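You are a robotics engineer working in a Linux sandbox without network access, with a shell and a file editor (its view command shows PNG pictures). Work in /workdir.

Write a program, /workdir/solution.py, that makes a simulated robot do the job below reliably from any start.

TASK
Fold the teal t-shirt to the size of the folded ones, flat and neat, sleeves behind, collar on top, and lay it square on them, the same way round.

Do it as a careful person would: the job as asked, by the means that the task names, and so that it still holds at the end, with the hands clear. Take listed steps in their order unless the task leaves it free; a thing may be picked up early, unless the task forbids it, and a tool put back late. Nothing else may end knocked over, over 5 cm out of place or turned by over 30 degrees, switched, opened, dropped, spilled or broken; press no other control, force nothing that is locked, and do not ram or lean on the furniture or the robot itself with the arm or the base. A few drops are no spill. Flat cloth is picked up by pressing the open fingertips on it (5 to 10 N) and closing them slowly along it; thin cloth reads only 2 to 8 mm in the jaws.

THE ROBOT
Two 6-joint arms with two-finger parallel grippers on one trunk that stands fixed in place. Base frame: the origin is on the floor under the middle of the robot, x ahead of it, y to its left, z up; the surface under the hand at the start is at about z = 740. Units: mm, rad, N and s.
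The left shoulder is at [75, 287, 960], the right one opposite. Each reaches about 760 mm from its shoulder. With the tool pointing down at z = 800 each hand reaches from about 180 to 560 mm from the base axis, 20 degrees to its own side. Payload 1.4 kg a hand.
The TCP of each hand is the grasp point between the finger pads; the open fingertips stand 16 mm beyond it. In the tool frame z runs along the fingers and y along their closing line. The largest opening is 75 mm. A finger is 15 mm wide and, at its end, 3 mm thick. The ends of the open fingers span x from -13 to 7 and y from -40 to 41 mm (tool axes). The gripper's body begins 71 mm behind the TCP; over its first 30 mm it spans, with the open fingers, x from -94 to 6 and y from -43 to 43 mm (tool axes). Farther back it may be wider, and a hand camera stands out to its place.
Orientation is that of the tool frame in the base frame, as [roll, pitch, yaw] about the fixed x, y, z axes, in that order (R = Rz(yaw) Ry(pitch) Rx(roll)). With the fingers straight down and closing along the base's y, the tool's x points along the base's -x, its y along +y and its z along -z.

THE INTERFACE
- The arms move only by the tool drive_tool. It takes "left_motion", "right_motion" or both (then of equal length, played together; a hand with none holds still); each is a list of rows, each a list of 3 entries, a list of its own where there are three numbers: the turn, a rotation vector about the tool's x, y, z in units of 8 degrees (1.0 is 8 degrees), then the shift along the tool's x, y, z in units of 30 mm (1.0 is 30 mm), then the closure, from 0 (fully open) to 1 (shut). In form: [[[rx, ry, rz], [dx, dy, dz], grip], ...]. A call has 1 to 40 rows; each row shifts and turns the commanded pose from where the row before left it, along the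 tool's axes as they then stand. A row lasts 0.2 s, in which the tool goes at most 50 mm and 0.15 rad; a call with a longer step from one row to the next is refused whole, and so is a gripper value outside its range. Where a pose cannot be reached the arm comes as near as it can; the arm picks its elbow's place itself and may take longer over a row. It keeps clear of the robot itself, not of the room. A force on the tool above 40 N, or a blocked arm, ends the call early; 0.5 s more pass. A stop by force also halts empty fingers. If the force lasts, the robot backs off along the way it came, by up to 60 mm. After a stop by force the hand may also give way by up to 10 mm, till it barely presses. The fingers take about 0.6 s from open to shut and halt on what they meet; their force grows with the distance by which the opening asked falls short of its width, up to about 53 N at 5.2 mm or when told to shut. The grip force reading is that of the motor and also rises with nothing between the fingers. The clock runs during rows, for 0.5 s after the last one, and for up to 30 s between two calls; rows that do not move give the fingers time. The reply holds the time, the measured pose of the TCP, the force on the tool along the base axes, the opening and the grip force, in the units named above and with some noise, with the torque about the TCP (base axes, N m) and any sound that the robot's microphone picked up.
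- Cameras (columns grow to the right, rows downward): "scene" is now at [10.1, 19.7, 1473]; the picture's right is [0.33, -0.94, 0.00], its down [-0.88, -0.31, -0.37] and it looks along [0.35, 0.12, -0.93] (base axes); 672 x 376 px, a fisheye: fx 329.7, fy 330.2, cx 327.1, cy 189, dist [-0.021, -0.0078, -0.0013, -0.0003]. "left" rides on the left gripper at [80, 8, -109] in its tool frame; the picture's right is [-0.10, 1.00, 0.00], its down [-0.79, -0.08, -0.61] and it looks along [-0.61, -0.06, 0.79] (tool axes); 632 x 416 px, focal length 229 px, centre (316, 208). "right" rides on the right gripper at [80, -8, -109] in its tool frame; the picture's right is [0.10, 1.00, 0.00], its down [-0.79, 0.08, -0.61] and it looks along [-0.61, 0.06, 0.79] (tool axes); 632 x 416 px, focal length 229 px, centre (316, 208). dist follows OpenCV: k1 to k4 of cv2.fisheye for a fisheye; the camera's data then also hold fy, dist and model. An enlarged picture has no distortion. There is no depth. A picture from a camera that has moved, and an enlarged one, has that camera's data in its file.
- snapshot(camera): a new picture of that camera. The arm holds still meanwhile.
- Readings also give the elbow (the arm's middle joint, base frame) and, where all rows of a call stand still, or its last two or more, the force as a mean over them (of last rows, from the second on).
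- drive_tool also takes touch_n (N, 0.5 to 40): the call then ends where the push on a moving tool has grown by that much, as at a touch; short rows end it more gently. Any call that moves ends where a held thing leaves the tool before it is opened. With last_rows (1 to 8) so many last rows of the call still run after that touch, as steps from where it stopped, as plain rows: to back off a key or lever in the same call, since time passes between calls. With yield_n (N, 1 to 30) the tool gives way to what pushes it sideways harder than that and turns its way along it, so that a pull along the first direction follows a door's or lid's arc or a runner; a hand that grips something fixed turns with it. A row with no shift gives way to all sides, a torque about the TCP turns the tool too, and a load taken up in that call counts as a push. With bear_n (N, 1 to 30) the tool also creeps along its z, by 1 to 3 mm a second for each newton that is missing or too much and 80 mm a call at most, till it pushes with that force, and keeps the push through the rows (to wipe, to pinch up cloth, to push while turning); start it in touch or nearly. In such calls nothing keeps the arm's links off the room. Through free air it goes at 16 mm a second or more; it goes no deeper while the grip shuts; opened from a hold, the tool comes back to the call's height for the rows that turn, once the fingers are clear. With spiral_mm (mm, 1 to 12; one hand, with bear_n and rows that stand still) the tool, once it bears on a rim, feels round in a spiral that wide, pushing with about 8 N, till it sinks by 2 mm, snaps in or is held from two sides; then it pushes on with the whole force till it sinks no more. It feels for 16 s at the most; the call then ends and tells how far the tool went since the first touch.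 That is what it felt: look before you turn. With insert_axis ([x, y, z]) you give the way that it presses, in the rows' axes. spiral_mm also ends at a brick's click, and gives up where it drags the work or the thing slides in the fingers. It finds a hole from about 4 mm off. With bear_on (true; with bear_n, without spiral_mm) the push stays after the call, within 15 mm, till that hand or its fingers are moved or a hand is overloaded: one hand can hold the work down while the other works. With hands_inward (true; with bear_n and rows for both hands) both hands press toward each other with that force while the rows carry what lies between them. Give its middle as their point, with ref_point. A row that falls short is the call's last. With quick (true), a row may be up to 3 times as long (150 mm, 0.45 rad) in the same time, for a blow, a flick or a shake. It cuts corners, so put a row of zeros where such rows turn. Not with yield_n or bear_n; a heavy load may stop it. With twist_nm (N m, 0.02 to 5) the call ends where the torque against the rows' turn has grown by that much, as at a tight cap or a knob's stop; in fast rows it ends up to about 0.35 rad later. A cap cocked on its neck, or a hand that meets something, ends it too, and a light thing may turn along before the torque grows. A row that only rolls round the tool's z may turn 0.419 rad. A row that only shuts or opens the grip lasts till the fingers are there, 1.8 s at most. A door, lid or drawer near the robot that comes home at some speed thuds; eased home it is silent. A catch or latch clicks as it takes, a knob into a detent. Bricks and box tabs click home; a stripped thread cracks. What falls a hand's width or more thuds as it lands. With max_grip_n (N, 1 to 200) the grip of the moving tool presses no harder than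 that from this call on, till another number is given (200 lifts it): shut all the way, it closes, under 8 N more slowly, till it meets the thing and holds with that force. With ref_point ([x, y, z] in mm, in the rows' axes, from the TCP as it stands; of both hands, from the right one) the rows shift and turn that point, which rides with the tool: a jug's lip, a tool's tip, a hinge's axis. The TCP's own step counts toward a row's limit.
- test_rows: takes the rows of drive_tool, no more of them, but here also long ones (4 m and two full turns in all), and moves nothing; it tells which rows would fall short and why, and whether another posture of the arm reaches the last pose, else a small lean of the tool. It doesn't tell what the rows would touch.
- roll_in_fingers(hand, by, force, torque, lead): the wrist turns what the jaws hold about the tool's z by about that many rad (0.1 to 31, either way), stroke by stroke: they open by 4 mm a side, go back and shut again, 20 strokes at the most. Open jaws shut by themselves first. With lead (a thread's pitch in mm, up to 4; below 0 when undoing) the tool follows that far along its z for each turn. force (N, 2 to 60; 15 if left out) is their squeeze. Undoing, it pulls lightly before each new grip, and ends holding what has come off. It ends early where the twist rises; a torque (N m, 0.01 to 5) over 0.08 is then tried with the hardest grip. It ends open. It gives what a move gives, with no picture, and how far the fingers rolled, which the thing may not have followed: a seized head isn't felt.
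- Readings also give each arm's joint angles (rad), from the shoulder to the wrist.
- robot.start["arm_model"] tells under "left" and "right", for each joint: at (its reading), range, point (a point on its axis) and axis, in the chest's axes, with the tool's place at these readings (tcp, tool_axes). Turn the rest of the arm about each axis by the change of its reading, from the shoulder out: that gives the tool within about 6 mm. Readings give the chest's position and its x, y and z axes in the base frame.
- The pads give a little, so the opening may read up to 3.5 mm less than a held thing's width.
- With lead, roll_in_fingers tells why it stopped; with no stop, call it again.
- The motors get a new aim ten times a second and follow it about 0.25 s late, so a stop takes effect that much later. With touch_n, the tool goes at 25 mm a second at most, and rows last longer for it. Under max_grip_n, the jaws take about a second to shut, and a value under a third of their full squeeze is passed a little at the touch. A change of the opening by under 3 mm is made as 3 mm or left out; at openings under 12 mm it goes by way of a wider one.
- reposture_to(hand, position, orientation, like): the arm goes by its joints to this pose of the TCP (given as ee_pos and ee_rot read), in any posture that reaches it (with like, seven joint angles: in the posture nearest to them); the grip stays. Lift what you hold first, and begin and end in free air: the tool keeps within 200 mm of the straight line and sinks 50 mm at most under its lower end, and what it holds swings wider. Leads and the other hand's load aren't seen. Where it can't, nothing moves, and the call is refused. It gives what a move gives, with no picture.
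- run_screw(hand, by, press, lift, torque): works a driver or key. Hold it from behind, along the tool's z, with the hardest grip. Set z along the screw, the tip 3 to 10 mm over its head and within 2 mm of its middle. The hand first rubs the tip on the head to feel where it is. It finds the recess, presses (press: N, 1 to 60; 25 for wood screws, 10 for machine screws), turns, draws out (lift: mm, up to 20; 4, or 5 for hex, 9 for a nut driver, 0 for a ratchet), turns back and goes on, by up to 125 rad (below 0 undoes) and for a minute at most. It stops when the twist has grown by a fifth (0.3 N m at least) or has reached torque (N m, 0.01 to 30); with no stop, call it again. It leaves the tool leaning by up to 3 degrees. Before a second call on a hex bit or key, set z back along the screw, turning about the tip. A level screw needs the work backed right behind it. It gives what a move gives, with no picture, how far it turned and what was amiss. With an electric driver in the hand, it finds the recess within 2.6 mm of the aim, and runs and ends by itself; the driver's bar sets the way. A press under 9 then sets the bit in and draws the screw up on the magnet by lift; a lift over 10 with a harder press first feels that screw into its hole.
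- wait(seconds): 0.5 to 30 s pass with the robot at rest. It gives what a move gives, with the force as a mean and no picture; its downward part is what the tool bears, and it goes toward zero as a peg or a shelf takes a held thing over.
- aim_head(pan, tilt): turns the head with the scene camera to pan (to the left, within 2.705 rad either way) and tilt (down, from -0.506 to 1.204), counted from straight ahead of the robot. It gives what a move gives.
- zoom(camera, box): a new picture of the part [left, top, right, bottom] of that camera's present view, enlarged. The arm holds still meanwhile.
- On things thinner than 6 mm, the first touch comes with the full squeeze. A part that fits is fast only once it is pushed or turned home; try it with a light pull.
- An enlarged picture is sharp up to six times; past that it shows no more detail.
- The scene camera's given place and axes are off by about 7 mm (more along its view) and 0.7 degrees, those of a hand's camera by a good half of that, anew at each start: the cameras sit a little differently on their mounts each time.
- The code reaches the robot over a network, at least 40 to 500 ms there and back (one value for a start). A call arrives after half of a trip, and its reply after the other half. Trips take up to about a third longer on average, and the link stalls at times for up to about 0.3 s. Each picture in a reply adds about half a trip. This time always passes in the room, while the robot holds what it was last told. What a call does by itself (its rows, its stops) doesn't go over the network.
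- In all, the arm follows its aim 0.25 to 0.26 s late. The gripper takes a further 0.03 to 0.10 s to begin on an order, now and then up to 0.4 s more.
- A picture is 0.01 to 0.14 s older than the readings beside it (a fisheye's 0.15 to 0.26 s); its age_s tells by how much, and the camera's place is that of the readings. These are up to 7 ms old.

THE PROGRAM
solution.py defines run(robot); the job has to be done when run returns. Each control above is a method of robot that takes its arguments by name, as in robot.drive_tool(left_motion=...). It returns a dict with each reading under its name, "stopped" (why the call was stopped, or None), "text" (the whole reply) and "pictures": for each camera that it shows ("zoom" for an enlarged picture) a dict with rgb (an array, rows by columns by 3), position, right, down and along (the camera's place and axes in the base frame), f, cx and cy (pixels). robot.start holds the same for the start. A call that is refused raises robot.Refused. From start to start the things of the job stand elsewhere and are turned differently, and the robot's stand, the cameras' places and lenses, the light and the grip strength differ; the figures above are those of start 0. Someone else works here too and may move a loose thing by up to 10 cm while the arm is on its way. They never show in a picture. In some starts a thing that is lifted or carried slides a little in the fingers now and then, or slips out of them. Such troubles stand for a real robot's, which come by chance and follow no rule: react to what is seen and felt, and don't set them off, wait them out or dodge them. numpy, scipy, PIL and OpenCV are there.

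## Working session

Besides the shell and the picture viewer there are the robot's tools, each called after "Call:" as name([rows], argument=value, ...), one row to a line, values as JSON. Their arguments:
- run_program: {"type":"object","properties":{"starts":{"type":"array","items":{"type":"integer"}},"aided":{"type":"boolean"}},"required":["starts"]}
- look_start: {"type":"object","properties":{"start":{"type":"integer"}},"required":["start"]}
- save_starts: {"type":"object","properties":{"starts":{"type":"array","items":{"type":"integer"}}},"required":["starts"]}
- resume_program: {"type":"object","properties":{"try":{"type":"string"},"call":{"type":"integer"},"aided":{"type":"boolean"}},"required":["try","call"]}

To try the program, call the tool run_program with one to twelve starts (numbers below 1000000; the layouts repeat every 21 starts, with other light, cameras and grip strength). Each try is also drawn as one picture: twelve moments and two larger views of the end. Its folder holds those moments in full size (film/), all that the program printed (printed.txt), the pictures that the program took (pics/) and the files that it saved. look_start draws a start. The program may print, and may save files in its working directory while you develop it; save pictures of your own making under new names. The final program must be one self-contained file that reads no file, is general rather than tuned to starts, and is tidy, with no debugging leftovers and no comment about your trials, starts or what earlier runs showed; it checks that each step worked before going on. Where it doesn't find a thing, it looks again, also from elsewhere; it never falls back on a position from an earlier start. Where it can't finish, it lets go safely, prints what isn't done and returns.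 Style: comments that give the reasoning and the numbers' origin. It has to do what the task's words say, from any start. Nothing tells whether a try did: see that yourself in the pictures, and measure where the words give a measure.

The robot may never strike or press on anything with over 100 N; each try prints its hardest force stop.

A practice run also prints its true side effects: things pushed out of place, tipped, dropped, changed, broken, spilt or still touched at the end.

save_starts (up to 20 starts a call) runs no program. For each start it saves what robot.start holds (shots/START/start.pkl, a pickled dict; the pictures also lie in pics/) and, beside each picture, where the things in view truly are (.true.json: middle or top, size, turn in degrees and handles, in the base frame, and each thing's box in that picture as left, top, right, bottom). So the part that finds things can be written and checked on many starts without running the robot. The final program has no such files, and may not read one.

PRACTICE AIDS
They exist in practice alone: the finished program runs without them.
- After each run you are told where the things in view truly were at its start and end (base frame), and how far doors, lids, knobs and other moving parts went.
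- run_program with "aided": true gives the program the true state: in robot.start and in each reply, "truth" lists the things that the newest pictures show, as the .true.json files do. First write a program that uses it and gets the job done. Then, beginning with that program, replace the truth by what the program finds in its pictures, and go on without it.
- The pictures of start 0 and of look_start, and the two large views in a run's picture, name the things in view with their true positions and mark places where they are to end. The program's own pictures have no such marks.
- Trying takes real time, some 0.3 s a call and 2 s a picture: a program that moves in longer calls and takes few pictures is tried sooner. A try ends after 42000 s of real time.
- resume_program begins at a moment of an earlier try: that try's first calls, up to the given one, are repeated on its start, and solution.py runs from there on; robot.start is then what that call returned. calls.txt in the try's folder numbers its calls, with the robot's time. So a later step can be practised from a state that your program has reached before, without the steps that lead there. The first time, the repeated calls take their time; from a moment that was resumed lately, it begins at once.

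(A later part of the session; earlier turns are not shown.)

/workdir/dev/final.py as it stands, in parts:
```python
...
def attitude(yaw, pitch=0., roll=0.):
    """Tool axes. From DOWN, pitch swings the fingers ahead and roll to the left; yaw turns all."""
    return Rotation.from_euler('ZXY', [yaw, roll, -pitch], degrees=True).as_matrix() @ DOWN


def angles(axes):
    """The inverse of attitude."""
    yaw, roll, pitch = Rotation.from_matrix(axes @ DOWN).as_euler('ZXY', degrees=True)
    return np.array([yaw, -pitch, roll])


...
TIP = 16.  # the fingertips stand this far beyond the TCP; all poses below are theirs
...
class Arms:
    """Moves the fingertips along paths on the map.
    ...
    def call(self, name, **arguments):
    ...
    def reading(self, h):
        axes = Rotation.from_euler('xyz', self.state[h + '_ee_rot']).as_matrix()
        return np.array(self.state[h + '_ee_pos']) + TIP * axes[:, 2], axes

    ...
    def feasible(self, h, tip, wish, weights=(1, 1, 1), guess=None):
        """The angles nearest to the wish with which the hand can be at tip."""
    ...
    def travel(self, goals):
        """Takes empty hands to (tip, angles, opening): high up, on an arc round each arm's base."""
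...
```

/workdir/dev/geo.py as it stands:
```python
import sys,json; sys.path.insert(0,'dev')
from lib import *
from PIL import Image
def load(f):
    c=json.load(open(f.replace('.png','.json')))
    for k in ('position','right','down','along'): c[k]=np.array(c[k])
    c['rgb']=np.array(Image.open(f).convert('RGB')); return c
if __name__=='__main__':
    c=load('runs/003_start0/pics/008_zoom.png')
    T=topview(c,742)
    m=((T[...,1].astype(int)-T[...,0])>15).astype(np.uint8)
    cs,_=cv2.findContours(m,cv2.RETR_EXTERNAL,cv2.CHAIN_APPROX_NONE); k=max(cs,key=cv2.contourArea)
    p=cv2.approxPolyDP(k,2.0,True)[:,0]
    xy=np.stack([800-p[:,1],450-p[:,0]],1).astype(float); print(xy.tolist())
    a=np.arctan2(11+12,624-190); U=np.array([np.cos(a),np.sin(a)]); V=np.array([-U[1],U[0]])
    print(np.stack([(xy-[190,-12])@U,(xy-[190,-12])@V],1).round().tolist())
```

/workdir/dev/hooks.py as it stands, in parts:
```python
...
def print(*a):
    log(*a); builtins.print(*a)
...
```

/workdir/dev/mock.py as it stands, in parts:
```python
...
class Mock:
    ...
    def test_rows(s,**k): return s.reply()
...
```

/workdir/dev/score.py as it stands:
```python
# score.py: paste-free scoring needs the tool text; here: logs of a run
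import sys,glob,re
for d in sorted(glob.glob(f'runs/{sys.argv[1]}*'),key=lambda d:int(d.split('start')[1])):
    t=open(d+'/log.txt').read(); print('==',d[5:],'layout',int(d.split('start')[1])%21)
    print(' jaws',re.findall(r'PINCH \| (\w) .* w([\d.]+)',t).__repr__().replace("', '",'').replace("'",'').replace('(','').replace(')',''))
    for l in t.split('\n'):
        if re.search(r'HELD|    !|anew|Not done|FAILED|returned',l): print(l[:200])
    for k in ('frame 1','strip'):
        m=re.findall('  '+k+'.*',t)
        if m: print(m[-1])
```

Call:
run_program(starts=[715,719,721,723,727,734,735,738,745,749,753,754])

```text
start 715: the program ran to its end; ended at 263 s after 108 calls; force stops 0; side effects: none; picture: runs/040_start715/film.png
truly, at the start (base frame, mm): teal t-shirt middle [421.0, 50.0, 742.0], its own corners (two of the hem, then the upper outer ends) [[199.0, -128.0, 742.0], [181.0, 205.0, 742.0], [523.0, 309.0, 743.0], [549.0, -196.0, 743.0]], the middle of its top edge [624.0, 61.0, 742.0], 100% lying open; folded white t-shirt middle [289.0, -291.0, 771.0], turned -93.0 degrees; folded yellow t-shirt middle [299.0, -290.0, 750.0], turned -95.0 degrees
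truly, at the end (base frame, mm): teal t-shirt middle [287.0, -291.0, 795.0], its own corners (two of the hem, then the upper outer ends) [[386.0, -280.0, 790.0], [366.0, -307.0, 783.0], [367.0, -243.0, 794.0], [332.0, -342.0, 804.0]], the middle of its top edge [399.0, -296.0, 783.0], 27% lying open; folded white t-shirt middle [293.0, -288.0, 771.0], turned -95.0 degrees; folded yellow t-shirt middle [299.0, -290.0, 750.0], turned -98.0 degrees
Folded to [230. 188.] mm on a pile of [227. 187.] mm; near, right, far and left edge stand out by [-1.  4.  4. -4.] mm.
Done.

start 719: the program ran to its end; ended at 237 s after 123 calls; force stops 0; side effects: none; picture: runs/040_start719/film.png
truly, at the start (base frame, mm): teal t-shirt middle [421.0, -50.0, 742.0], its own corners (two of the hem, then the upper outer ends) [[199.0, -228.0, 742.0], [181.0, 104.0, 742.0], [523.0, 208.0, 743.0], [549.0, -296.0, 743.0]], the middle of its top edge [624.0, -39.0, 742.0], 100% lying open; folded white t-shirt middle [306.0, -453.0, 771.0], turned -75.0 degrees; folded yellow t-shirt middle [316.0, -441.0, 750.0], turned -78.0 degrees
truly, at the end (base frame, mm): teal t-shirt middle [327.0, -472.0, 800.0], its own corners (two of the hem, then the upper outer ends) [[414.0, -423.0, 786.0], [411.0, -451.0, 783.0], [383.0, -442.0, 792.0], [376.0, -508.0, 799.0]], the middle of its top edge [449.0, -451.0, 789.0], 23% lying open; folded white t-shirt middle [336.0, -457.0, 771.0], turned -74.0 degrees; folded yellow t-shirt middle [346.0, -447.0, 750.0], turned -77.0 degrees
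Folded to [232. 171.] mm on a pile of [231. 190.] mm; near, right, far and left edge stand out by [-10.  -1.  10. -18.] mm.
Not done: tidying up (a move was cut short).

start 721: the program ran to its end; ended at 156 s after 68 calls; force stops 0; side effects: none; picture: runs/040_start721/film.png
truly, at the start (base frame, mm): teal t-shirt middle [527.0, 133.0, 742.0], its own corners (two of the hem, then the upper outer ends) [[305.0, -46.0, 742.0], [287.0, 287.0, 742.0], [628.0, 391.0, 743.0], [655.0, -113.0, 743.0]], the middle of its top edge [730.0, 143.0, 742.0], 100% lying open; folded white t-shirt middle [458.0, -290.0, 771.0], turned -103.0 degrees; folded yellow t-shirt middle [468.0, -291.0, 750.0], turned -105.0 degrees
truly, at the end (base frame, mm): teal t-shirt middle [492.0, -17.0, 750.0], its own corners (two of the hem, then the upper outer ends) [[270.0, -11.0, 750.0], [266.0, -1.0, 743.0], [610.0, 92.0, 742.0], [598.0, -61.0, 745.0]], the middle of its top edge [673.0, -17.0, 753.0], 40% lying open; folded white t-shirt middle [458.0, -290.0, 771.0], turned -103.0 degrees; folded yellow t-shirt middle [468.0, -291.0, 750.0], turned -105.0 degrees
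Not done: bring the pile within reach, fold the shirt in half onto the pile (the shirt isn't rolled over into a strip of the pile's width).

start 723: the program ran to its end; ended at 146 s after 68 calls; force stops 0; side effects: none; picture: runs/040_start723/film.png
truly, at the start (base frame, mm): teal t-shirt middle [521.0, 50.0, 742.0], its own corners (two of the hem, then the upper outer ends) [[299.0, -128.0, 742.0], [281.0, 204.0, 742.0], [623.0, 308.0, 743.0], [649.0, -196.0, 743.0]], the middle of its top edge [724.0, 61.0, 742.0], 100% lying open; folded white t-shirt middle [481.0, -329.0, 771.0], turned -103.0 degrees; folded yellow t-shirt middle [491.0, -330.0, 750.0], turned -106.0 degrees
truly, at the end (base frame, mm): teal t-shirt middle [484.0, -17.0, 748.0], its own corners (two of the hem, then the upper outer ends) [[263.0, -24.0, 745.0], [250.0, -16.0, 742.0], [591.0, 90.0, 742.0], [608.0, -54.0, 745.0]], the middle of its top edge [681.0, -13.0, 742.0], 44% lying open; folded white t-shirt middle [481.0, -329.0, 771.0], turned -103.0 degrees; folded yellow t-shirt middle [491.0, -330.0, 750.0], turned -106.0 degrees
Not done: bring the pile within reach, fold the shirt in half onto the pile (the shirt isn't rolled over into a strip of the pile's width).

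start 727: the program ran to its end; ended at 134 s after 54 calls; force stops 0; side effects: none; picture: runs/040_start727/film.png
truly, at the start (base frame, mm): teal t-shirt middle [421.0, 100.0, 742.0], its own corners (two of the hem, then the upper outer ends) [[199.0, -78.0, 742.0], [181.0, 254.0, 742.0], [523.0, 358.0, 743.0], [549.0, -146.0, 743.0]], the middle of its top edge [624.0, 111.0, 742.0], 100% lying open; folded white t-shirt middle [276.0, -231.0, 771.0], turned -88.0 degrees; folded yellow t-shirt middle [286.0, -227.0, 750.0], turned -91.0 degrees
truly, at the end (base frame, mm): teal t-shirt middle [426.0, -18.0, 747.0], its own corners (two of the hem, then the upper outer ends) [[202.0, 6.0, 746.0], [197.0, -4.0, 742.0], [544.0, 71.0, 742.0], [531.0, -74.0, 745.0]], the middle of its top edge [623.0, -22.0, 742.0], 45% lying open; folded white t-shirt middle [276.0, -231.0, 771.0], turned -89.0 degrees; folded yellow t-shirt middle [286.0, -227.0, 750.0], turned -91.0 degrees
Not done: bring the pile within reach, fold the shirt in half onto the pile (the shirt isn't rolled over into a strip of the pile's width).

start 734: the program ran to its end; ended at 229 s after 118 calls; force stops 0; side effects: none; picture: runs/040_start734/film.png
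truly, at the start (base frame, mm): teal t-shirt middle [463.0, 42.0, 742.0], its own corners (two of the hem, then the upper outer ends) [[241.0, -137.0, 742.0], [223.0, 196.0, 742.0], [564.0, 301.0, 743.0], [592.0, -203.0, 743.0]], the middle of its top edge [666.0, 54.0, 742.0], 100% lying open; folded white t-shirt middle [341.0, -385.0, 771.0], turned -108.0 degrees; folded yellow t-shirt middle [350.0, -384.0, 750.0], turned -110.0 degrees
truly, at the end (base frame, mm): teal t-shirt middle [319.0, -376.0, 799.0], its own corners (two of the hem, then the upper outer ends) [[406.0, -353.0, 788.0], [417.0, -417.0, 788.0], [374.0, -366.0, 793.0], [355.0, -445.0, 795.0]], the middle of its top edge [431.0, -405.0, 783.0], 26% lying open; folded white t-shirt middle [331.0, -378.0, 771.0], turned -101.0 degrees; folded yellow t-shirt middle [341.0, -382.0, 750.0], turned -104.0 degrees
Folded to [234. 191.] mm on a pile of [230. 187.] mm; near, right, far and left edge stand out by [ 2. -4.  2.  8.] mm.
Done.

start 735: the program ran to its end; ended at 208 s after 100 calls; force stops 0; side effects: none; picture: runs/040_start735/film.png
truly, at the start (base frame, mm): teal t-shirt middle [421.0, 0.0, 742.0], its own corners (two of the hem, then the upper outer ends) [[199.0, -178.0, 742.0], [181.0, 154.0, 742.0], [523.0, 258.0, 743.0], [549.0, -246.0, 743.0]], the middle of its top edge [624.0, 11.0, 742.0], 100% lying open; folded white t-shirt middle [336.0, -409.0, 771.0], turned -73.0 degrees; folded yellow t-shirt middle [346.0, -398.0, 750.0], turned -75.0 degrees
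truly, at the end (base frame, mm): teal t-shirt middle [350.0, -416.0, 796.0], its own corners (two of the hem, then the upper outer ends) [[446.0, -348.0, 786.0], [427.0, -465.0, 792.0], [389.0, -383.0, 799.0], [398.0, -460.0, 797.0]], the middle of its top edge [463.0, -383.0, 783.0], 28% lying open; folded white t-shirt middle [365.0, -413.0, 771.0], turned -81.0 degrees; folded yellow t-shirt middle [377.0, -403.0, 750.0], turned -83.0 degrees
Folded to [235. 192.] mm on a pile of [223. 186.] mm; near, right, far and left edge stand out by [8. 5. 4. 1.] mm.
Done.

start 738: the program ran to its end; ended at 222 s after 100 calls; force stops 0; side effects: none; picture: runs/040_start738/film.png
truly, at the start (base frame, mm): teal t-shirt middle [448.0, -11.0, 742.0], its own corners (two of the hem, then the upper outer ends) [[225.0, -189.0, 742.0], [208.0, 144.0, 742.0], [550.0, 247.0, 743.0], [576.0, -257.0, 743.0]], the middle of its top edge [651.0, 0.0, 742.0], 100% lying open; folded white t-shirt middle [410.0, -454.0, 771.0], turned -76.0 degrees; folded yellow t-shirt middle [420.0, -441.0, 750.0], turned -79.0 degrees
truly, at the end (base frame, mm): teal t-shirt middle [414.0, -468.0, 797.0], its own corners (two of the hem, then the upper outer ends) [[500.0, -444.0, 792.0], [512.0, -458.0, 783.0], [462.0, -402.0, 797.0], [473.0, -516.0, 802.0]], the middle of its top edge [528.0, -447.0, 786.0], 23% lying open; folded white t-shirt middle [415.0, -458.0, 771.0], turned -74.0 degrees; folded yellow t-shirt middle [425.0, -447.0, 750.0], turned -77.0 degrees
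Folded to [230. 172.] mm on a pile of [235. 190.] mm; near, right, far and left edge stand out by [ -9.   4.   4. -22.] mm.
Done.

start 745: the program ran to its end; ended at 263 s after 109 calls; force stops 0; side effects: none; picture: runs/040_start745/film.png
truly, at the start (base frame, mm): teal t-shirt middle [506.0, 126.0, 742.0], its own corners (two of the hem, then the upper outer ends) [[300.0, -72.0, 742.0], [253.0, 258.0, 742.0], [584.0, 392.0, 743.0], [655.0, -108.0, 743.0]], the middle of its top edge [707.0, 154.0, 742.0], 100% lying open; folded white t-shirt middle [467.0, -352.0, 771.0], turned -88.0 degrees; folded yellow t-shirt middle [477.0, -348.0, 750.0], turned -91.0 degrees
truly, at the end (base frame, mm): teal t-shirt middle [456.0, -357.0, 795.0], its own corners (two of the hem, then the upper outer ends) [[544.0, -323.0, 787.0], [566.0, -405.0, 792.0], [495.0, -319.0, 794.0], [514.0, -411.0, 801.0]], the middle of its top edge [568.0, -351.0, 784.0], 27% lying open; folded white t-shirt middle [467.0, -355.0, 771.0], turned -88.0 degrees; folded yellow t-shirt middle [478.0, -351.0, 750.0], turned -90.0 degrees
Folded to [226. 196.] mm on a pile of [230. 190.] mm; near, right, far and left edge stand out by [-5.  5.  0.  1.] mm.
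Done.

start 749: the program ran to its end; ended at 223 s after 108 calls; force stops 0; side effects: none; picture: runs/040_start749/film.png
truly, at the start (base frame, mm): teal t-shirt middle [412.0, 53.0, 742.0], its own corners (two of the hem, then the upper outer ends) [[183.0, -117.0, 742.0], [178.0, 216.0, 742.0], [523.0, 307.0, 743.0], [530.0, -198.0, 743.0]], the middle of its top edge [615.0, 56.0, 742.0], 100% lying open; folded white t-shirt middle [304.0, -371.0, 771.0], turned -102.0 degrees; folded yellow t-shirt middle [314.0, -373.0, 750.0], turned -105.0 degrees
truly, at the end (base frame, mm): teal t-shirt middle [313.0, -376.0, 794.0], its own corners (two of the hem, then the upper outer ends) [[396.0, -356.0, 800.0], [424.0, -417.0, 784.0], [368.0, -308.0, 792.0], [362.0, -430.0, 798.0]], the middle of its top edge [419.0, -395.0, 787.0], 25% lying open; folded white t-shirt middle [329.0, -375.0, 771.0], turned -100.0 degrees; folded yellow t-shirt middle [338.0, -379.0, 750.0], turned -102.0 degrees
Folded to [228. 182.] mm on a pile of [226. 186.] mm; near, right, far and left edge stand out by [ 4.  0. -2. -5.] mm.
Done.

start 753: the program ran to its end; ended at 219 s after 114 calls; force stops 0; side effects: none; picture: runs/040_start753/film.png
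truly, at the start (base frame, mm): teal t-shirt middle [421.0, 0.0, 742.0], its own corners (two of the hem, then the upper outer ends) [[199.0, -178.0, 742.0], [181.0, 154.0, 742.0], [523.0, 258.0, 743.0], [549.0, -246.0, 743.0]], the middle of its top edge [624.0, 11.0, 742.0], 100% lying open; folded white t-shirt middle [287.0, -370.0, 771.0], turned -94.0 degrees; folded yellow t-shirt middle [297.0, -371.0, 750.0], turned -97.0 degrees
truly, at the end (base frame, mm): teal t-shirt middle [318.0, -377.0, 793.0], its own corners (two of the hem, then the upper outer ends) [[420.0, -284.0, 782.0], [416.0, -452.0, 785.0], [381.0, -345.0, 786.0], [372.0, -425.0, 794.0]], the middle of its top edge [431.0, -374.0, 783.0], 29% lying open; folded white t-shirt middle [326.0, -380.0, 771.0], turned -94.0 degrees; folded yellow t-shirt middle [336.0, -382.0, 750.0], turned -97.0 degrees
Folded to [227. 227.] mm on a pile of [227. 186.] mm; near, right, far and left edge stand out by [-1.  9.  1. 32.] mm.
Not done: the shirt isn't within 25 mm of the pile's size; the shirt isn't within 25 mm of the pile's edges; tidying up (a move was cut short).

start 754: the program ran to its end; ended at 231 s after 116 calls; force stops 0; side effects: none; picture: runs/040_start754/film.png
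truly, at the start (base frame, mm): teal t-shirt middle [416.0, -50.0, 742.0], its own corners (two of the hem, then the upper outer ends) [[199.0, -235.0, 742.0], [172.0, 97.0, 742.0], [510.0, 210.0, 743.0], [551.0, -293.0, 743.0]], the middle of its top edge [618.0, -34.0, 742.0], 100% lying open; folded white t-shirt middle [324.0, -491.0, 771.0], turned -79.0 degrees; folded yellow t-shirt middle [335.0, -479.0, 750.0], turned -82.0 degrees
truly, at the end (base frame, mm): teal t-shirt middle [348.0, -510.0, 797.0], its own corners (two of the hem, then the upper outer ends) [[434.0, -453.0, 787.0], [422.0, -488.0, 786.0], [411.0, -454.0, 793.0], [435.0, -523.0, 792.0]], the middle of its top edge [450.0, -478.0, 785.0], 27% lying open; folded white t-shirt middle [348.0, -499.0, 771.0], turned -76.0 degrees; folded yellow t-shirt middle [359.0, -488.0, 750.0], turned -78.0 degrees
Folded to [226. 197.] mm on a pile of [229. 191.] mm; near, right, far and left edge stand out by [-6.  8.  2. -2.] mm.
Done.
```

```bash
cd /workdir; python3 dev/score.py 040 | cut -c1-170 | grep -v 'Not done'; python3 dev/stage.py 040 8 0.75 'roll_over,see_strip' 746 '(260,165)'; cp pics/sheet.png pics/a.png; python3 dev/over.py 040 6 0.9 align:0,faults 773,797
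```

```text
== 040_start715 layout 1
 jaws [l4.8, r2.4, l4.6, r3.8, l7.9, r6.4, r60.2]
  HELD [7.5 7.8] -8.2
  HELD [4.3 4.2] -5.3
  returned True [ 281.  -300.3    0. ] -5 home [ 276.7 -303.2    0. ]
  frame 1 [192.2   9.8   0. ] 0.4 162.9 v [-73. 163.] [-78. 163.] [-79. 169.]
  strip [613.7 -49.9   0. ] -2.7 v [-80.  85.] [-81.  80.] [-82.  78.] [-80.  92.] [-79.  78.] sun [[-131.2  -12.5]]
== 040_start719 layout 5
 jaws [l4.6, r3.0, l3.4, r4.9, l6.8, r6.8, r74.9, r60.0]
  HELD [16.1  6.8] -9.7
  HELD [ 8.1 -2.3] -2.9
    ! right hand out of reach, approached as far as the arm can: row 1 (row 1: joint 4 at its end (1 is at the shoulder); short by 25.0 mm and 0.017 rad)
  frame 1 [213.5 -43.1   0. ] 7.1 165.9 v [-59. 166.] [-63. 166.] [-66. 159.]
  strip [613.  -27.2   0. ] -0.1 v [-74.  71.] [-75.  78.] [-75.  74.] [-76.  88.] [-80.  68.] sun [[-133.6   -5.9]]
== 040_start721 layout 7
 jaws [l2.6, r2.9, l1.8, l2.4, r2.9]
  returned True [ 439.  -295.2    0. ] -14 home None
  frame 1 [238.9  45.3   0. ] 1.0 161.9 v [-56. 162.] [-68. 161.] [-65. 177.]
== 040_start723 layout 9
 jaws [l4.3, r2.2, l1.8, l4.0, r4.3]
  returned True [ 481.  -341.2    0. ] -12 home None
  frame 1 [247.7 -32.7   0. ] 8.2 165.8 v [-56. 166.] [-60. 166.] [-69. 206.]
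== 040_start727 layout 13
 jaws [l2.2, r2.9, l4.7, r4.0]
  returned True [ 282.2 -241.6    0. ] -1 home None
  frame 1 [205.8  47.    0. ] 6.7 168.7 v [-66. 169.] [-66. 169.] [-60. 195.]
== 040_start734 layout 20
 jaws [l4.4, r4.6, l4.6, r2.9, l7.3, r6.6, r74.7]
  HELD [-1.5 12.2] 7.4
  HELD [-4.   5.9] 9.6
  returned True [ 327.9 -371.4    0. ] -10 home [ 337.2 -376.9    0. ]
  frame 1 [203.7  14.5   0. ] 2.3 166.0 v [-67. 166.] [-72. 166.] [-72. 213.]
  strip [641.6 -20.5   0. ] 1.7 v [-86.  89.] [-84.  82.] [-82.  78.] [-78.  96.] [-77.  75.] sun [[-130.4   -7.2]]
== 040_start735 layout 0
 jaws [l4.3, r4.0, l4.5, r3.3, l6.6, r8.3, r74.9]
    ! stopped in row 16 (left hand): the held thing left the tool; the commanded pose is now the measured one
  HELD [12.   0.7] -2.5
  HELD [2.2 4.7] -3.4
  returned True [ 349.3 -405.     0. ] 11 home [ 328.4 -400.1    0. ]
  frame 1 [186.5 -27.5   0. ] 1.2 163.1 v [-68. 164.] [-70. 163.] [-66. 175.]
  strip [614.9 -39.    0. ] -1.1 v [-86.  91.] [-85.  84.] [-83.  82.] [-77.  80.] [-79.  79.] sun [[-129.     4.4]]
== 040_start738 layout 3
 jaws [l2.7, r2.7, l3.0, r4.5, l7.2, r6.9, r75.0]
  HELD [8.9 0.2] -9.2
  HELD [ 7.1 -4.1] -4.4
  returned True [ 410.5 -465.3    0. ] 14 home [ 403.4 -461.6    0. ]
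  frame 1 [213.6 -53.8   0. ] 3.3 167.2 v [-61. 168.] [-71. 167.] [-76. 215.]
  strip [642.2 -30.7   0. ] 1.7 v [-70.  74.] [-73.  70.] [-76.  71.] [-80.  96.] [-82.  70.] sun [[-132.2  -14.4]]
== 040_start745 layout 10
 jaws [l3.8, r2.8, l3.1, r3.1, l6.3, r7.3, r74.9]
    ! stopped in row 15 (left hand): the held thing left the tool; the commanded pose is now the measured one
    ! stopped in row 7 (right hand): the held thing left the tool; the commanded pose is now the measured one
  HELD [ 2.6 -9.7] 2.5
  HELD [-0.7 -6.8] 1.1
  returned True [ 464.4 -349.1    0. ] 3 home [ 465.8 -346.7    0. ]
  frame 1 [252.2  50.1   0. ] 10.5 166.6 v [-61. 167.] [-63. 167.] [-61. 212.]
  strip [697.7 -26.2   0. ] -1.2 v [-90.  91.] [-91.  90.] [-87.  86.] [-82.  83.] [-79.  80.] sun [[-135.9    7. ]]
== 040_start749 layout 14
 jaws [l3.8, r2.6, l5.5, r3.5, l7.0, r8.1, r74.5]
    ! stopped in row 11 (right hand): the held thing left the tool; the commanded pose is now the measured one
  HELD [ 2.5 12.8] -1.3
  HELD [ 6.1 12.6] -4.1
  returned True [ 326.3 -387.1    0. ] -10 home [ 302.5 -382.9    0. ]
  frame 1 [200.8  12.9   0. ] -0.8 161.8 v [-71. 162.] [-78. 162.] [-84. 154.]
  strip [626.3 -34.2   0. ] 0.7 v [-82.  85.] [-81.  81.] [-81.  78.] [-80.  97.] [-80.  77.] sun [[-131.5  -15.2]]
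== 040_start753 layout 18
 jaws [l3.1, r2.9, l4.4, r3.6, l7.1, r8.2, r75.0, r60.1]
  HELD [ 6.5 -4.5] -8.2
  HELD [ 4.8 -4.3] -7.8
    ! right hand out of reach, approached as far as the arm can: row 6 (row 6: joint 4 at its end (1 is at the shoulder); short by 11.0 mm and 0.0 rad)
  frame 1 [205.2 -27.3   0. ] 2.5 163.5 v [-70. 164.] [-70. 164.] [-67. 180.]
  strip [644.2 -24.4   0. ] 1.2 v [-87.  90.] [-87.  85.] [-83.  80.] [-77.  88.] [-75.  73.] sun [[-132.3   -0.3]]
== 040_start754 layout 19
 jaws [l3.2, r4.3, l5.2, r3.5, l6.1, r6.4, r75.1, r60.0]
  HELD [14.1 -5. ] -3.8
  HELD [11.3  4.2] -7.6
  returned True [ 344.8 -508.4    0. ] 17 home [ 323.  -500.8    0. ]
  frame 1 [217.9 -37.2   0. ] 9.7 165.4 v [-61. 166.] [-62. 201.] [-67. 108.]
  strip [595.9 -26.    0. ] -0.1 v [-76.  70.] [-74.  75.] [-76.  78.] [-78.  79.] [-81.  79.] sun [[-131.1    0.5]]
(1167, 1968, 3)
(891, 1566, 3)
```

View /workdir/pics/a.png

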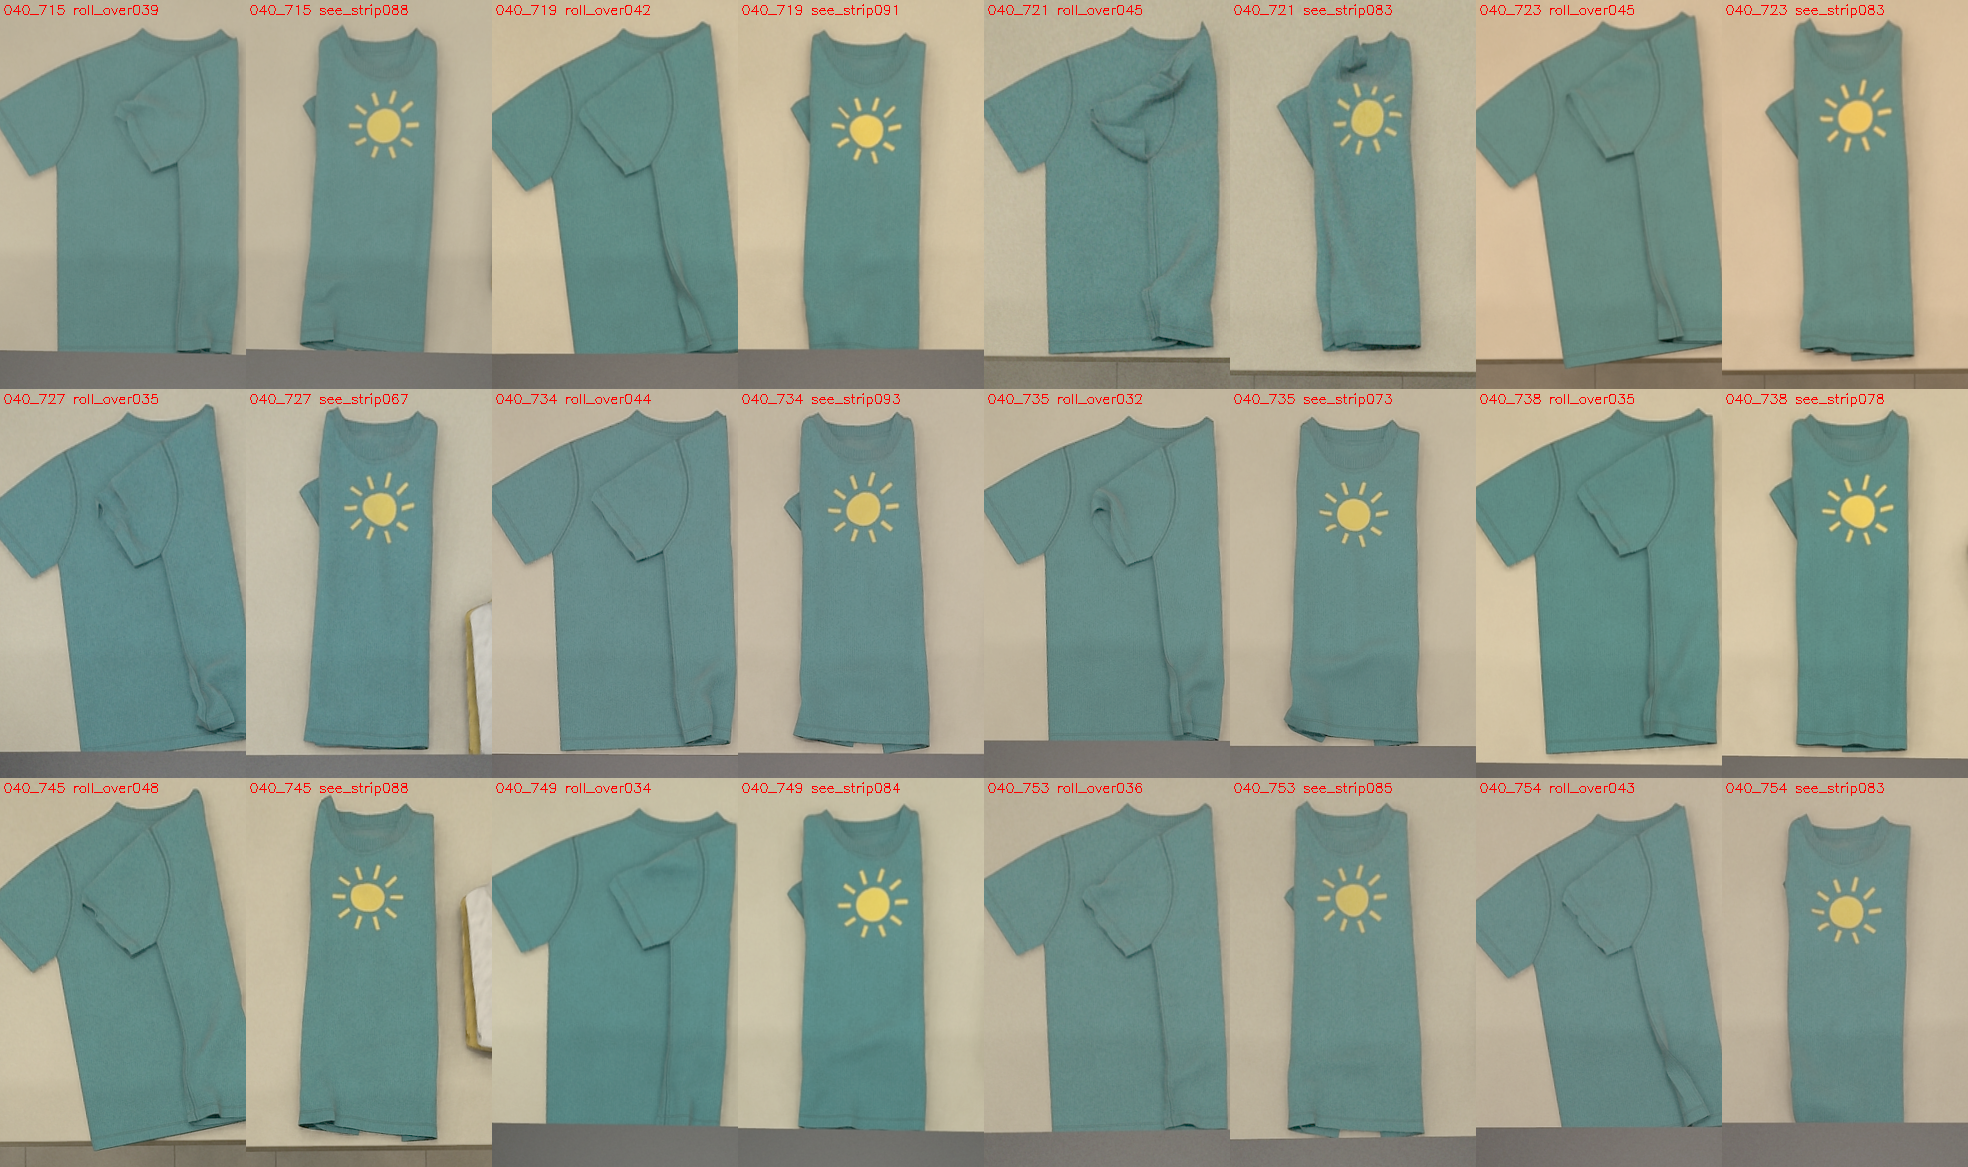

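View /workdir/pics/sheet.png

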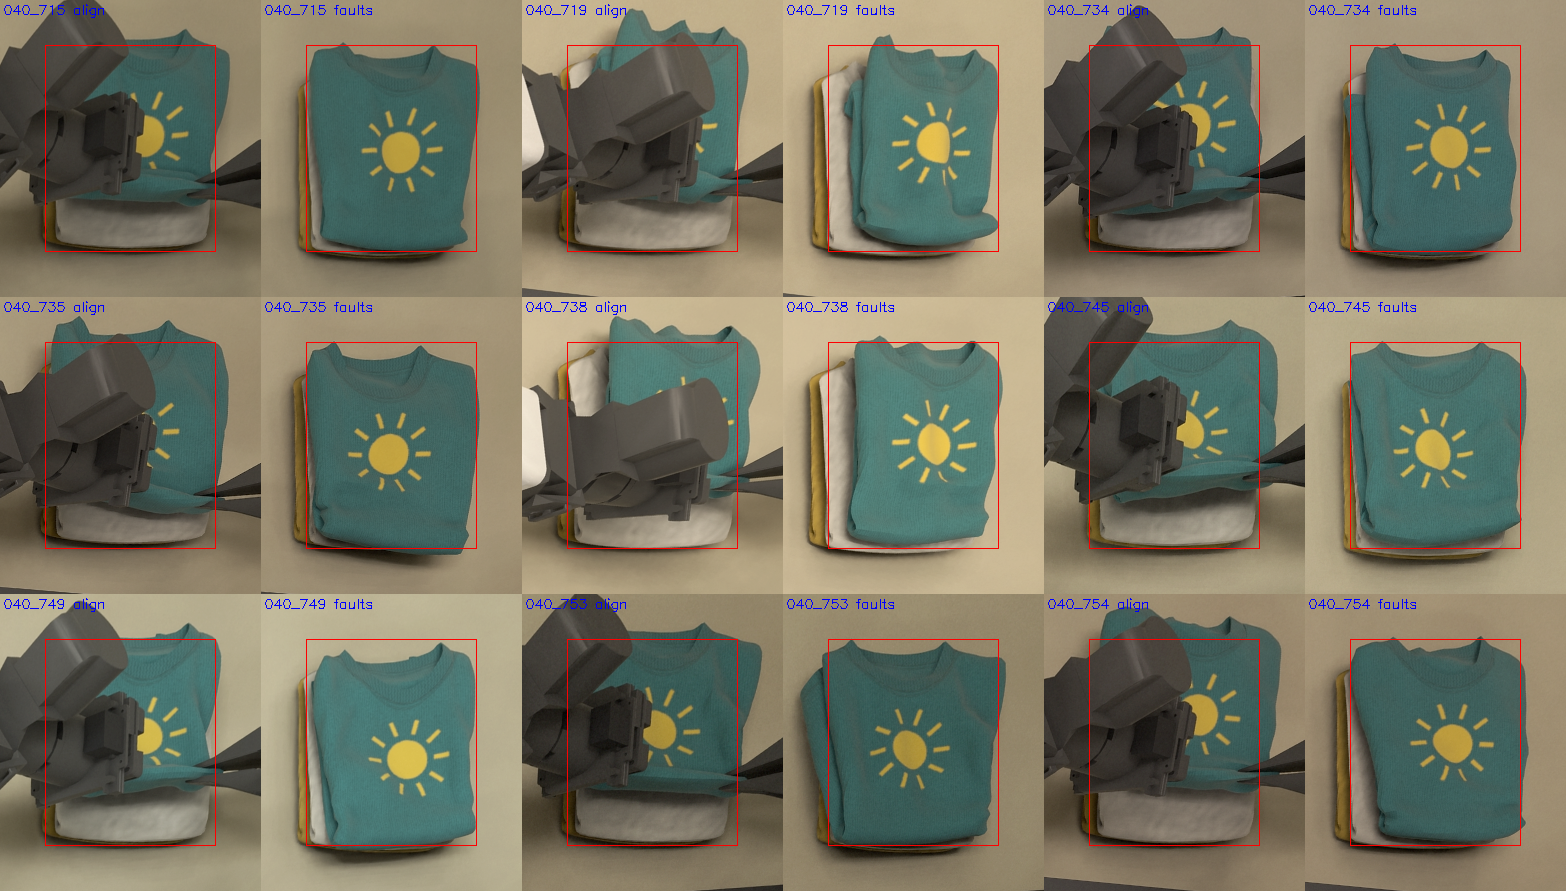

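```bash
cd /workdir; awk '/PIC roll_over/{exit} 1' runs/040_start721/log.txt | cut -c1-150 | tail -32; for s in 719 753; do awk '/PIC faults/{f=1} f' runs/040_start$s/log.txt | cut -c1-150 | grep -v PIC; done
```

```text
[6 t=10] travel | l 339,119,786 a-1,-1,0 e-7,1,2 F0,1,2 w75.0
[7 t=12] slide | l 343,118,759 a-0,-1,-0 e-2,-0,3 F-0,1,1 w75.0
[8 t=14] slide* | l 345,117,743 a-0,-1,-0 e0,0,0 F-1,-1,2 w75.0
[9 t=16] slide* | l 297,120,742 a-1,1,1 e0,0,0 F4,-1,9 w75.0
[10 t=17] slide | l 297,118,782 a-0,1,0 e-0,-3,-5 F1,0,-2 w75.0
[11 t=20] travel | l 281,441,870 a2,-1,-0 e-9,1,-10 F2,1,-0 w75.0
PIC place_shirt
  frame 1 [241.6 115.4   0. ] 1.6 161.9 v [-164.  162.] [-161.  162.] [-190.  183.]
  frame -1 [242.7 113.2   0. ] 2.6 161.9 v [-162.  164.] [-162.  161.] [-186.  184.]
[13 t=25] travel | l 282,-37,801 a3,-1,0 e-5,2,2 F1,-0,2 w40.0
   reg [-18.6 -17.1   3.4] [-3.2 -2.4 -1.2]
[15 t=27] pinch | l 283,-43,760 a4,-1,-1 e-5,-4,2 F-2,2,2 w40.0
[16 t=28] settle | l 287,-41,760 a3,-1,-0 e-5,-6,2 F-3,2,1 w40.0
[17 t=30] pinch* | l 287,-39,746 a2,-0,-0 e0,0,0 F-0,0,11 w39.8
[18 t=40] pinch* | l 285,-36,746 a2,-1,0 e0,0,0 F0,-0,10 w2.6
[18 t=40] PINCH | l 285,-36,744 a2,-1,0 e0,0,0 F0,-0,10 w2.6
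[19 t=43] hold_right_edge | l 284,-30,744 a6,5,-36 e-1,7,-14 F2,-2,-2 w2.4
[20 t=47] travel | r 570,-108,804 a3,17,2 e-5,0,5 F1,0,1 w40.0
   reg [-5.2  1.3  1. ] [ 3.  -1.3  0.6]
[22 t=49] pinch | r 567,-109,761 a3,19,0 e-4,-1,3 F-4,-2,1 w40.0
[23 t=50] settle | r 574,-108,762 a3,21,0 e-2,-1,4 F0,0,1 w40.0
[24 t=52] pinch* | r 581,-109,743 a2,21,0 e0,0,0 F-6,-2,3 w40.0
[25 t=56] pinch* | r 590,-104,742 a3,23,1 e0,0,0 F-4,-2,9 w2.9
[25 t=56] PINCH | r 590,-104,744 a3,23,1 e0,0,0 F-4,-2,9 w2.9
[26 t=58] swing | l 290,-84,778 a6,7,-39 e3,-3,-5 F-2,2,1 w2.4 | r 578,-155,790 a-2,15,12 e-2,-7,-11 F-1,1,-1 w2.9
[27 t=60] settle | l 287,-80,780 a8,5,-38 e4,-2,-8 F-0,1,-1 w2.4 | r 576,-149,798 a-1,15,14 e-6,-9,-13 F3,0,-1 w2.9
[28 t=64] swing | l 283,43,771 a7,5,-37 e2,2,-8 F-2,1,2 w2.4 | r 562,103,768 a-6,24,32 e-6,-7,-11 F-1,-1,2 w2.7
[29 t=65] settle | l 284,39,778 a6,5,-38 e5,-0,-9 F1,-1,-1 w2.4 | r 568,109,774 a-6,25,33 e-6,-7,-16 F-4,-4,0 w2.7
[30 t=67] swing | l 282,38,778 a6,4,-39 e3,-1,-9 F1,-1,-1 w30.4 | r 569,109,775 a-6,26,33 e-5,-6,-15 F-0,-0,1 w29.8
[31 t=69] swing | l 281,109,768 a5,3,-38 e6,-0,-7 F-1,-1,1 w30.4 | r 566,180,763 a-8,33,42 e-5,-6,-15 F-0,-1,1 w29.8
[32 t=70] swing | l 281,108,823 a4,6,-39 e6,-1,-9 F-0,-1,-1 w30.4 | r 574,182,819 a-7,35,44 e3,-3,-16 F0,0,-1 w29.8
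[33 t=77] travel | l 291,436,871 a0,1,-1 e1,-4,-9 F1,1,-0 w30.4 | r 264,-619,889 a-31,-1,-1 e-6,1,9 F3,-4,0 w29.8
Folded to [232. 171.] mm on a pile of [231. 190.] mm; near, right, far and left edge stand out by [-10.  -1.  10. -18.] mm.
[108 t=208] travel | r 361,-182,828 a96,-13,2 e-10,-5,-2 F-0,-1,1 w74.9
[109 t=210] push_pile | r 359,-185,756 a96,-13,2 e-12,-8,-2 F-1,0,1 w74.9
[110 t=210] settle | r 372,-181,754 a96,-11,-0 e-10,-12,-4 F2,2,-2 w74.9
[111 t=212] push_pile* | r 375,-179,747 a96,-11,-1 e0,0,0 F-1,1,2 w74.9
[111 t=212] PINCH | r 375,-179,740 a96,-11,-1 e0,0,0 F-1,1,2 w74.9
[112 t=217] push_pile* | r 351,-354,737 a105,-8,0 e0,0,0 F2,1,-2 w74.9
[113 t=219] push_pile | r 360,-319,826 a105,-11,-1 e5,0,-2 F-0,0,-1 w74.9
[114 t=224] travel | r 272,-624,887 a-29,1,-1 e2,-4,7 F-2,2,-1 w74.9
  pushed True [ -13.1 -127.3    0. ] 8.312923431396484 from [ 355.4 -327.4    0. ]
[117 t=227] travel | r 532,-450,835 a21,-2,-12 e1,2,5 F0,0,1 w60.0
[118 t=229] push_pile | r 531,-456,766 a16,-0,-5 e-1,-4,8 F-5,2,0 w60.0
[119 t=230] settle | r 537,-452,764 a15,1,-4 e5,-6,6 F-6,1,0 w60.0
[120 t=232] push_pile* | r 534,-451,756 a15,1,-3 e0,0,0 F-3,0,1 w60.0
[120 t=232] PINCH | r 534,-451,740 a15,1,-3 e0,0,0 F-3,0,1 w60.0
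[121 t=234] push_pile* | r 460,-453,724 a14,-12,-2 e0,0,0 F12,1,12 w59.7
[122 t=236] push_pile | r 491,-454,802 a19,-12,-6 e-4,-2,-12 F-0,0,-1 w60.0
    ! right hand out of reach, approached as far as the arm can: row 1 (row 1: joint 4 at its end (1 is at the shoulder); short by 25.0 mm and 0.017 r
[123 t=237] travel | r 489,-453,816 a19,-11,-6 e0,0,0 F5,-1,-0 w60.0
Not done: tidying up (a move was cut short).
Folded to [227. 227.] mm on a pile of [227. 186.] mm; near, right, far and left edge stand out by [-1.  9.  1. 32.] mm.
[100 t=193] travel | r 393,-170,828 a86,-14,2 e-10,-2,-2 F0,-0,1 w75.0
[101 t=194] push_pile | r 389,-177,756 a86,-14,2 e-15,-10,-2 F-1,0,1 w75.0
[102 t=195] settle | r 404,-171,752 a86,-11,-0 e-14,-14,-6 F2,2,-1 w75.0
[103 t=197] push_pile* | r 407,-170,745 a87,-10,-1 e0,0,0 F-2,-0,1 w75.0
[103 t=197] PINCH | r 407,-170,740 a87,-10,-1 e0,0,0 F-2,-0,1 w75.0
[104 t=200] push_pile* | r 372,-272,736 a87,-9,1 e0,0,0 F2,3,-0 w75.0
[105 t=202] push_pile | r 386,-237,826 a89,-10,-1 e4,1,0 F-0,-0,-2 w75.0
[106 t=207] travel | r 276,-626,885 a-29,1,-1 e6,-6,5 F-3,4,-1 w75.0
  pushed True [-14.3 -50.6   0. ] 0.7269668579101562 from [ 363.1 -310.9    0. ]
[109 t=211] travel | r 509,-419,837 a-0,-2,-4 e1,1,7 F-5,1,0 w60.1
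[110 t=212] push_pile | r 509,-420,765 a-2,-4,-2 e1,-0,7 F-5,1,-0 w60.1
[111 t=213] settle | r 512,-422,764 a-4,-3,-1 e5,-2,6 F-4,0,1 w60.1
[112 t=215] push_pile* | r 510,-420,756 a-4,-4,-1 e0,0,0 F-0,1,1 w60.1
[112 t=215] PINCH | r 510,-420,740 a-4,-4,-1 e0,0,0 F-0,1,1 w60.1
[113 t=217] push_pile* | r 457,-401,726 a-4,-12,-1 e0,0,0 F10,-4,11 w59.6
    ! right hand out of reach, approached as far as the arm can: row 6 (row 6: joint 4 at its end (1 is at the shoulder); short by 11.0 mm and 0.0 rad
[114 t=219] push_pile | r 469,-405,800 a-1,-14,-1 e0,0,0 F-0,1,-2 w60.1
Not done: the shirt isn't within 25 mm of the pile's size; the shirt isn't within 25 mm of the pile's edges; tidying up (a move was cut short).
```

```bash
cd /workdir; python3 - <<'EOF'
import numpy as np
F={}; exec(open('dev/final.py').read(),F)
np.set_printoptions(precision=3,suppress=True)
for p,a in [((491,-454,818),(19,-12,-6)),((495,-452,830),(19,-12,-6)),((495,-452,866),(19,-12,-6)),((469,-405,816),(-1,-14,-1)),((492,-403,832),(-4,-14,-1)),((460,-453,740),(14,-12,-2)),((531,-456,766),(16,0,-5))]:
    print(p,a,F['margins']('right',np.array(p,float),F['attitude'](*a))[:3])
EOF
tail -4 runs/040_start719/calls.txt | cut -c1-400; grep -n "reg \[" runs/040_start719/log.txt | tail -2; python3 - <<'EOF'
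import pickle,glob
f=sorted(glob.glob('/workdir/shots/*/start.pkl'))[0]; s=pickle.load(open(f,'rb'))
for j in s['arm_model']['right']['joints'] if 'joints' in s['arm_model']['right'] else s['arm_model']['right']: print(j)
EOF
```

```text
(491, -454, 818) (19, -12, -6) [-0.064 -0.073  1.454]
(495, -452, 830) (19, -12, -6) [-0.094 -0.158  1.46 ]
(495, -452, 866) (19, -12, -6) [-0.138 -0.225  1.46 ]
(469, -405, 816) (-1, -14, -1) [-0.062 -0.166  1.801]
(492, -403, 832) (-4, -14, -1) [-0.192 -0.26   1.856]
(460, -453, 740) (14, -12, -2) [0.067 0.27  1.489]
(531, -456, 766) (16, 0, -5) [-0.026  0.267  1.452]
120 231.5 s drive_tool
121 234.3 s drive_tool
122 236.1 s drive_tool
123 236.8 s drive_tool
87:   reg [-5.9 23.6  2. ] [4.2 2.1 0.7]
88:   reg [ 4.  -5.4  1.4] [-1.6  0.8 -1. ]
at
range
point
axis
slides
tcp
tool_axes
```

```bash
cd /workdir; python3 - <<'EOF'
import numpy as np
F={}; exec(open('dev/final.py').read(),F)
np.set_printoptions(precision=3,suppress=True)
A=F['Arms'].__new__(F['Arms']); A.bias={'right':(np.array([4,-5.4,-16]),np.eye(3))}
for p,w,g in [((495,-452,736),(15,-20,0),None),((495,-452,814),(15,-20,0),'prev'),((495,-452,850),(19,-12,-6),None),((492,-403,738),(-4,-20,0),None),((492,-403,816),(-4,-20,0),'prev')]:
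    r=A.feasible('right',np.array(p,float),w,(1,1,1),r if g else None)
    print(p,w,r,F['margins']('right',np.array(p)-A.bias['right'][0],F['attitude'](*r))[:3])
EOF
```

```text
(495, -452, 736) (15, -20, 0) [ 17.818 -10.471  -5.291] [0.    0.205 1.474]
(495, -452, 814) (15, -20, 0) [18.754 -8.495 -7.097] [0.   0.09 1.46]
(495, -452, 850) (19, -12, -6) [20.636 -7.521 -9.02 ] [-0.     0.051  1.435]
(492, -403, 738) (-4, -20, 0) [-3.175 -8.504 -1.552] [0.    0.165 1.849]
(492, -403, 816) (-4, -20, 0) [-2.844 -5.449 -2.186] [0.    0.054 1.844]
```

```bash
cd /workdir; cat > dev/exp_aim.py <<'EOF'


def run(robot):
    np.set_printoptions(precision=1, suppress=True)
    a = Arms(robot); h = 'right'
    P = (np.array([480., -560., 800.]), attitude(0, 20, 0))
    def show(tag):
        t, R = a.reading(h); print(tag, t, angles(R), a.state[h + '_contact_force'])
    def raw(rows, **k):
        r = a.call('drive_tool', right_motion=rows, **k); return r
    a.travel({h: (P[0], (0, 20, 0), 75)}); show('P')
    zero = [[0, 0, 0], [0, 0, 0], 0]
    # free air: bear, then straight back along z by the distance gone
    for i in range(4):
        t0, R = a.reading(h)
        r = raw([zero] * 3, bear_n=3); show('bear')
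        if not i: print(r['text'])
        d = (a.reading(h)[0] - t0) @ R[:, 2]
        raw([[[0, 0, 0], [0, 0, -(d + 30) / 30 / 2], 0]] * 2 + [[[0, 0, 0], [0, 0, 1], 0]]); show('back')
    print(robot.test_rows(right_motion=[[[0, 0, 0], [0, 0, -1], 0]])['text'])
    # on the table
    for i in range(3):
        t0, R = a.reading(h)
        raw([[[0, 0, 0], [0, 0, (t0[2] - 752) / 60], 0]] * 2); show('low')
        r = raw([zero] * 8, bear_n=10); show('bear')
        if not i: print(r['text'])
        raw([zero] * 3); show('still')
        raw([zero] * 15, bear_n=10); show('bear')
        raw([[[0, 0, 0], [0, 0, -1.5], 0]] * 2 + [[[0, 0, 0], [0, 0, 1], 0]]); show('back')
    tcp = P[0] - TIP * P[1][:, 2]
    r = a.call('reposture_to', hand=h, position=tcp.tolist(), orientation=Rotation.from_matrix(P[1]).as_euler('xyz').tolist()); show('repost'); print(r['text'][:300])
    raw([[[0, 0, 0], [0, 0, -1], 0]] + [[[0, 0, 0], [0, 0, 1], 0]]); show('back')
EOF
cat dev/final.py dev/exp_aim.py > solution.py
```

```text
(no output)
```

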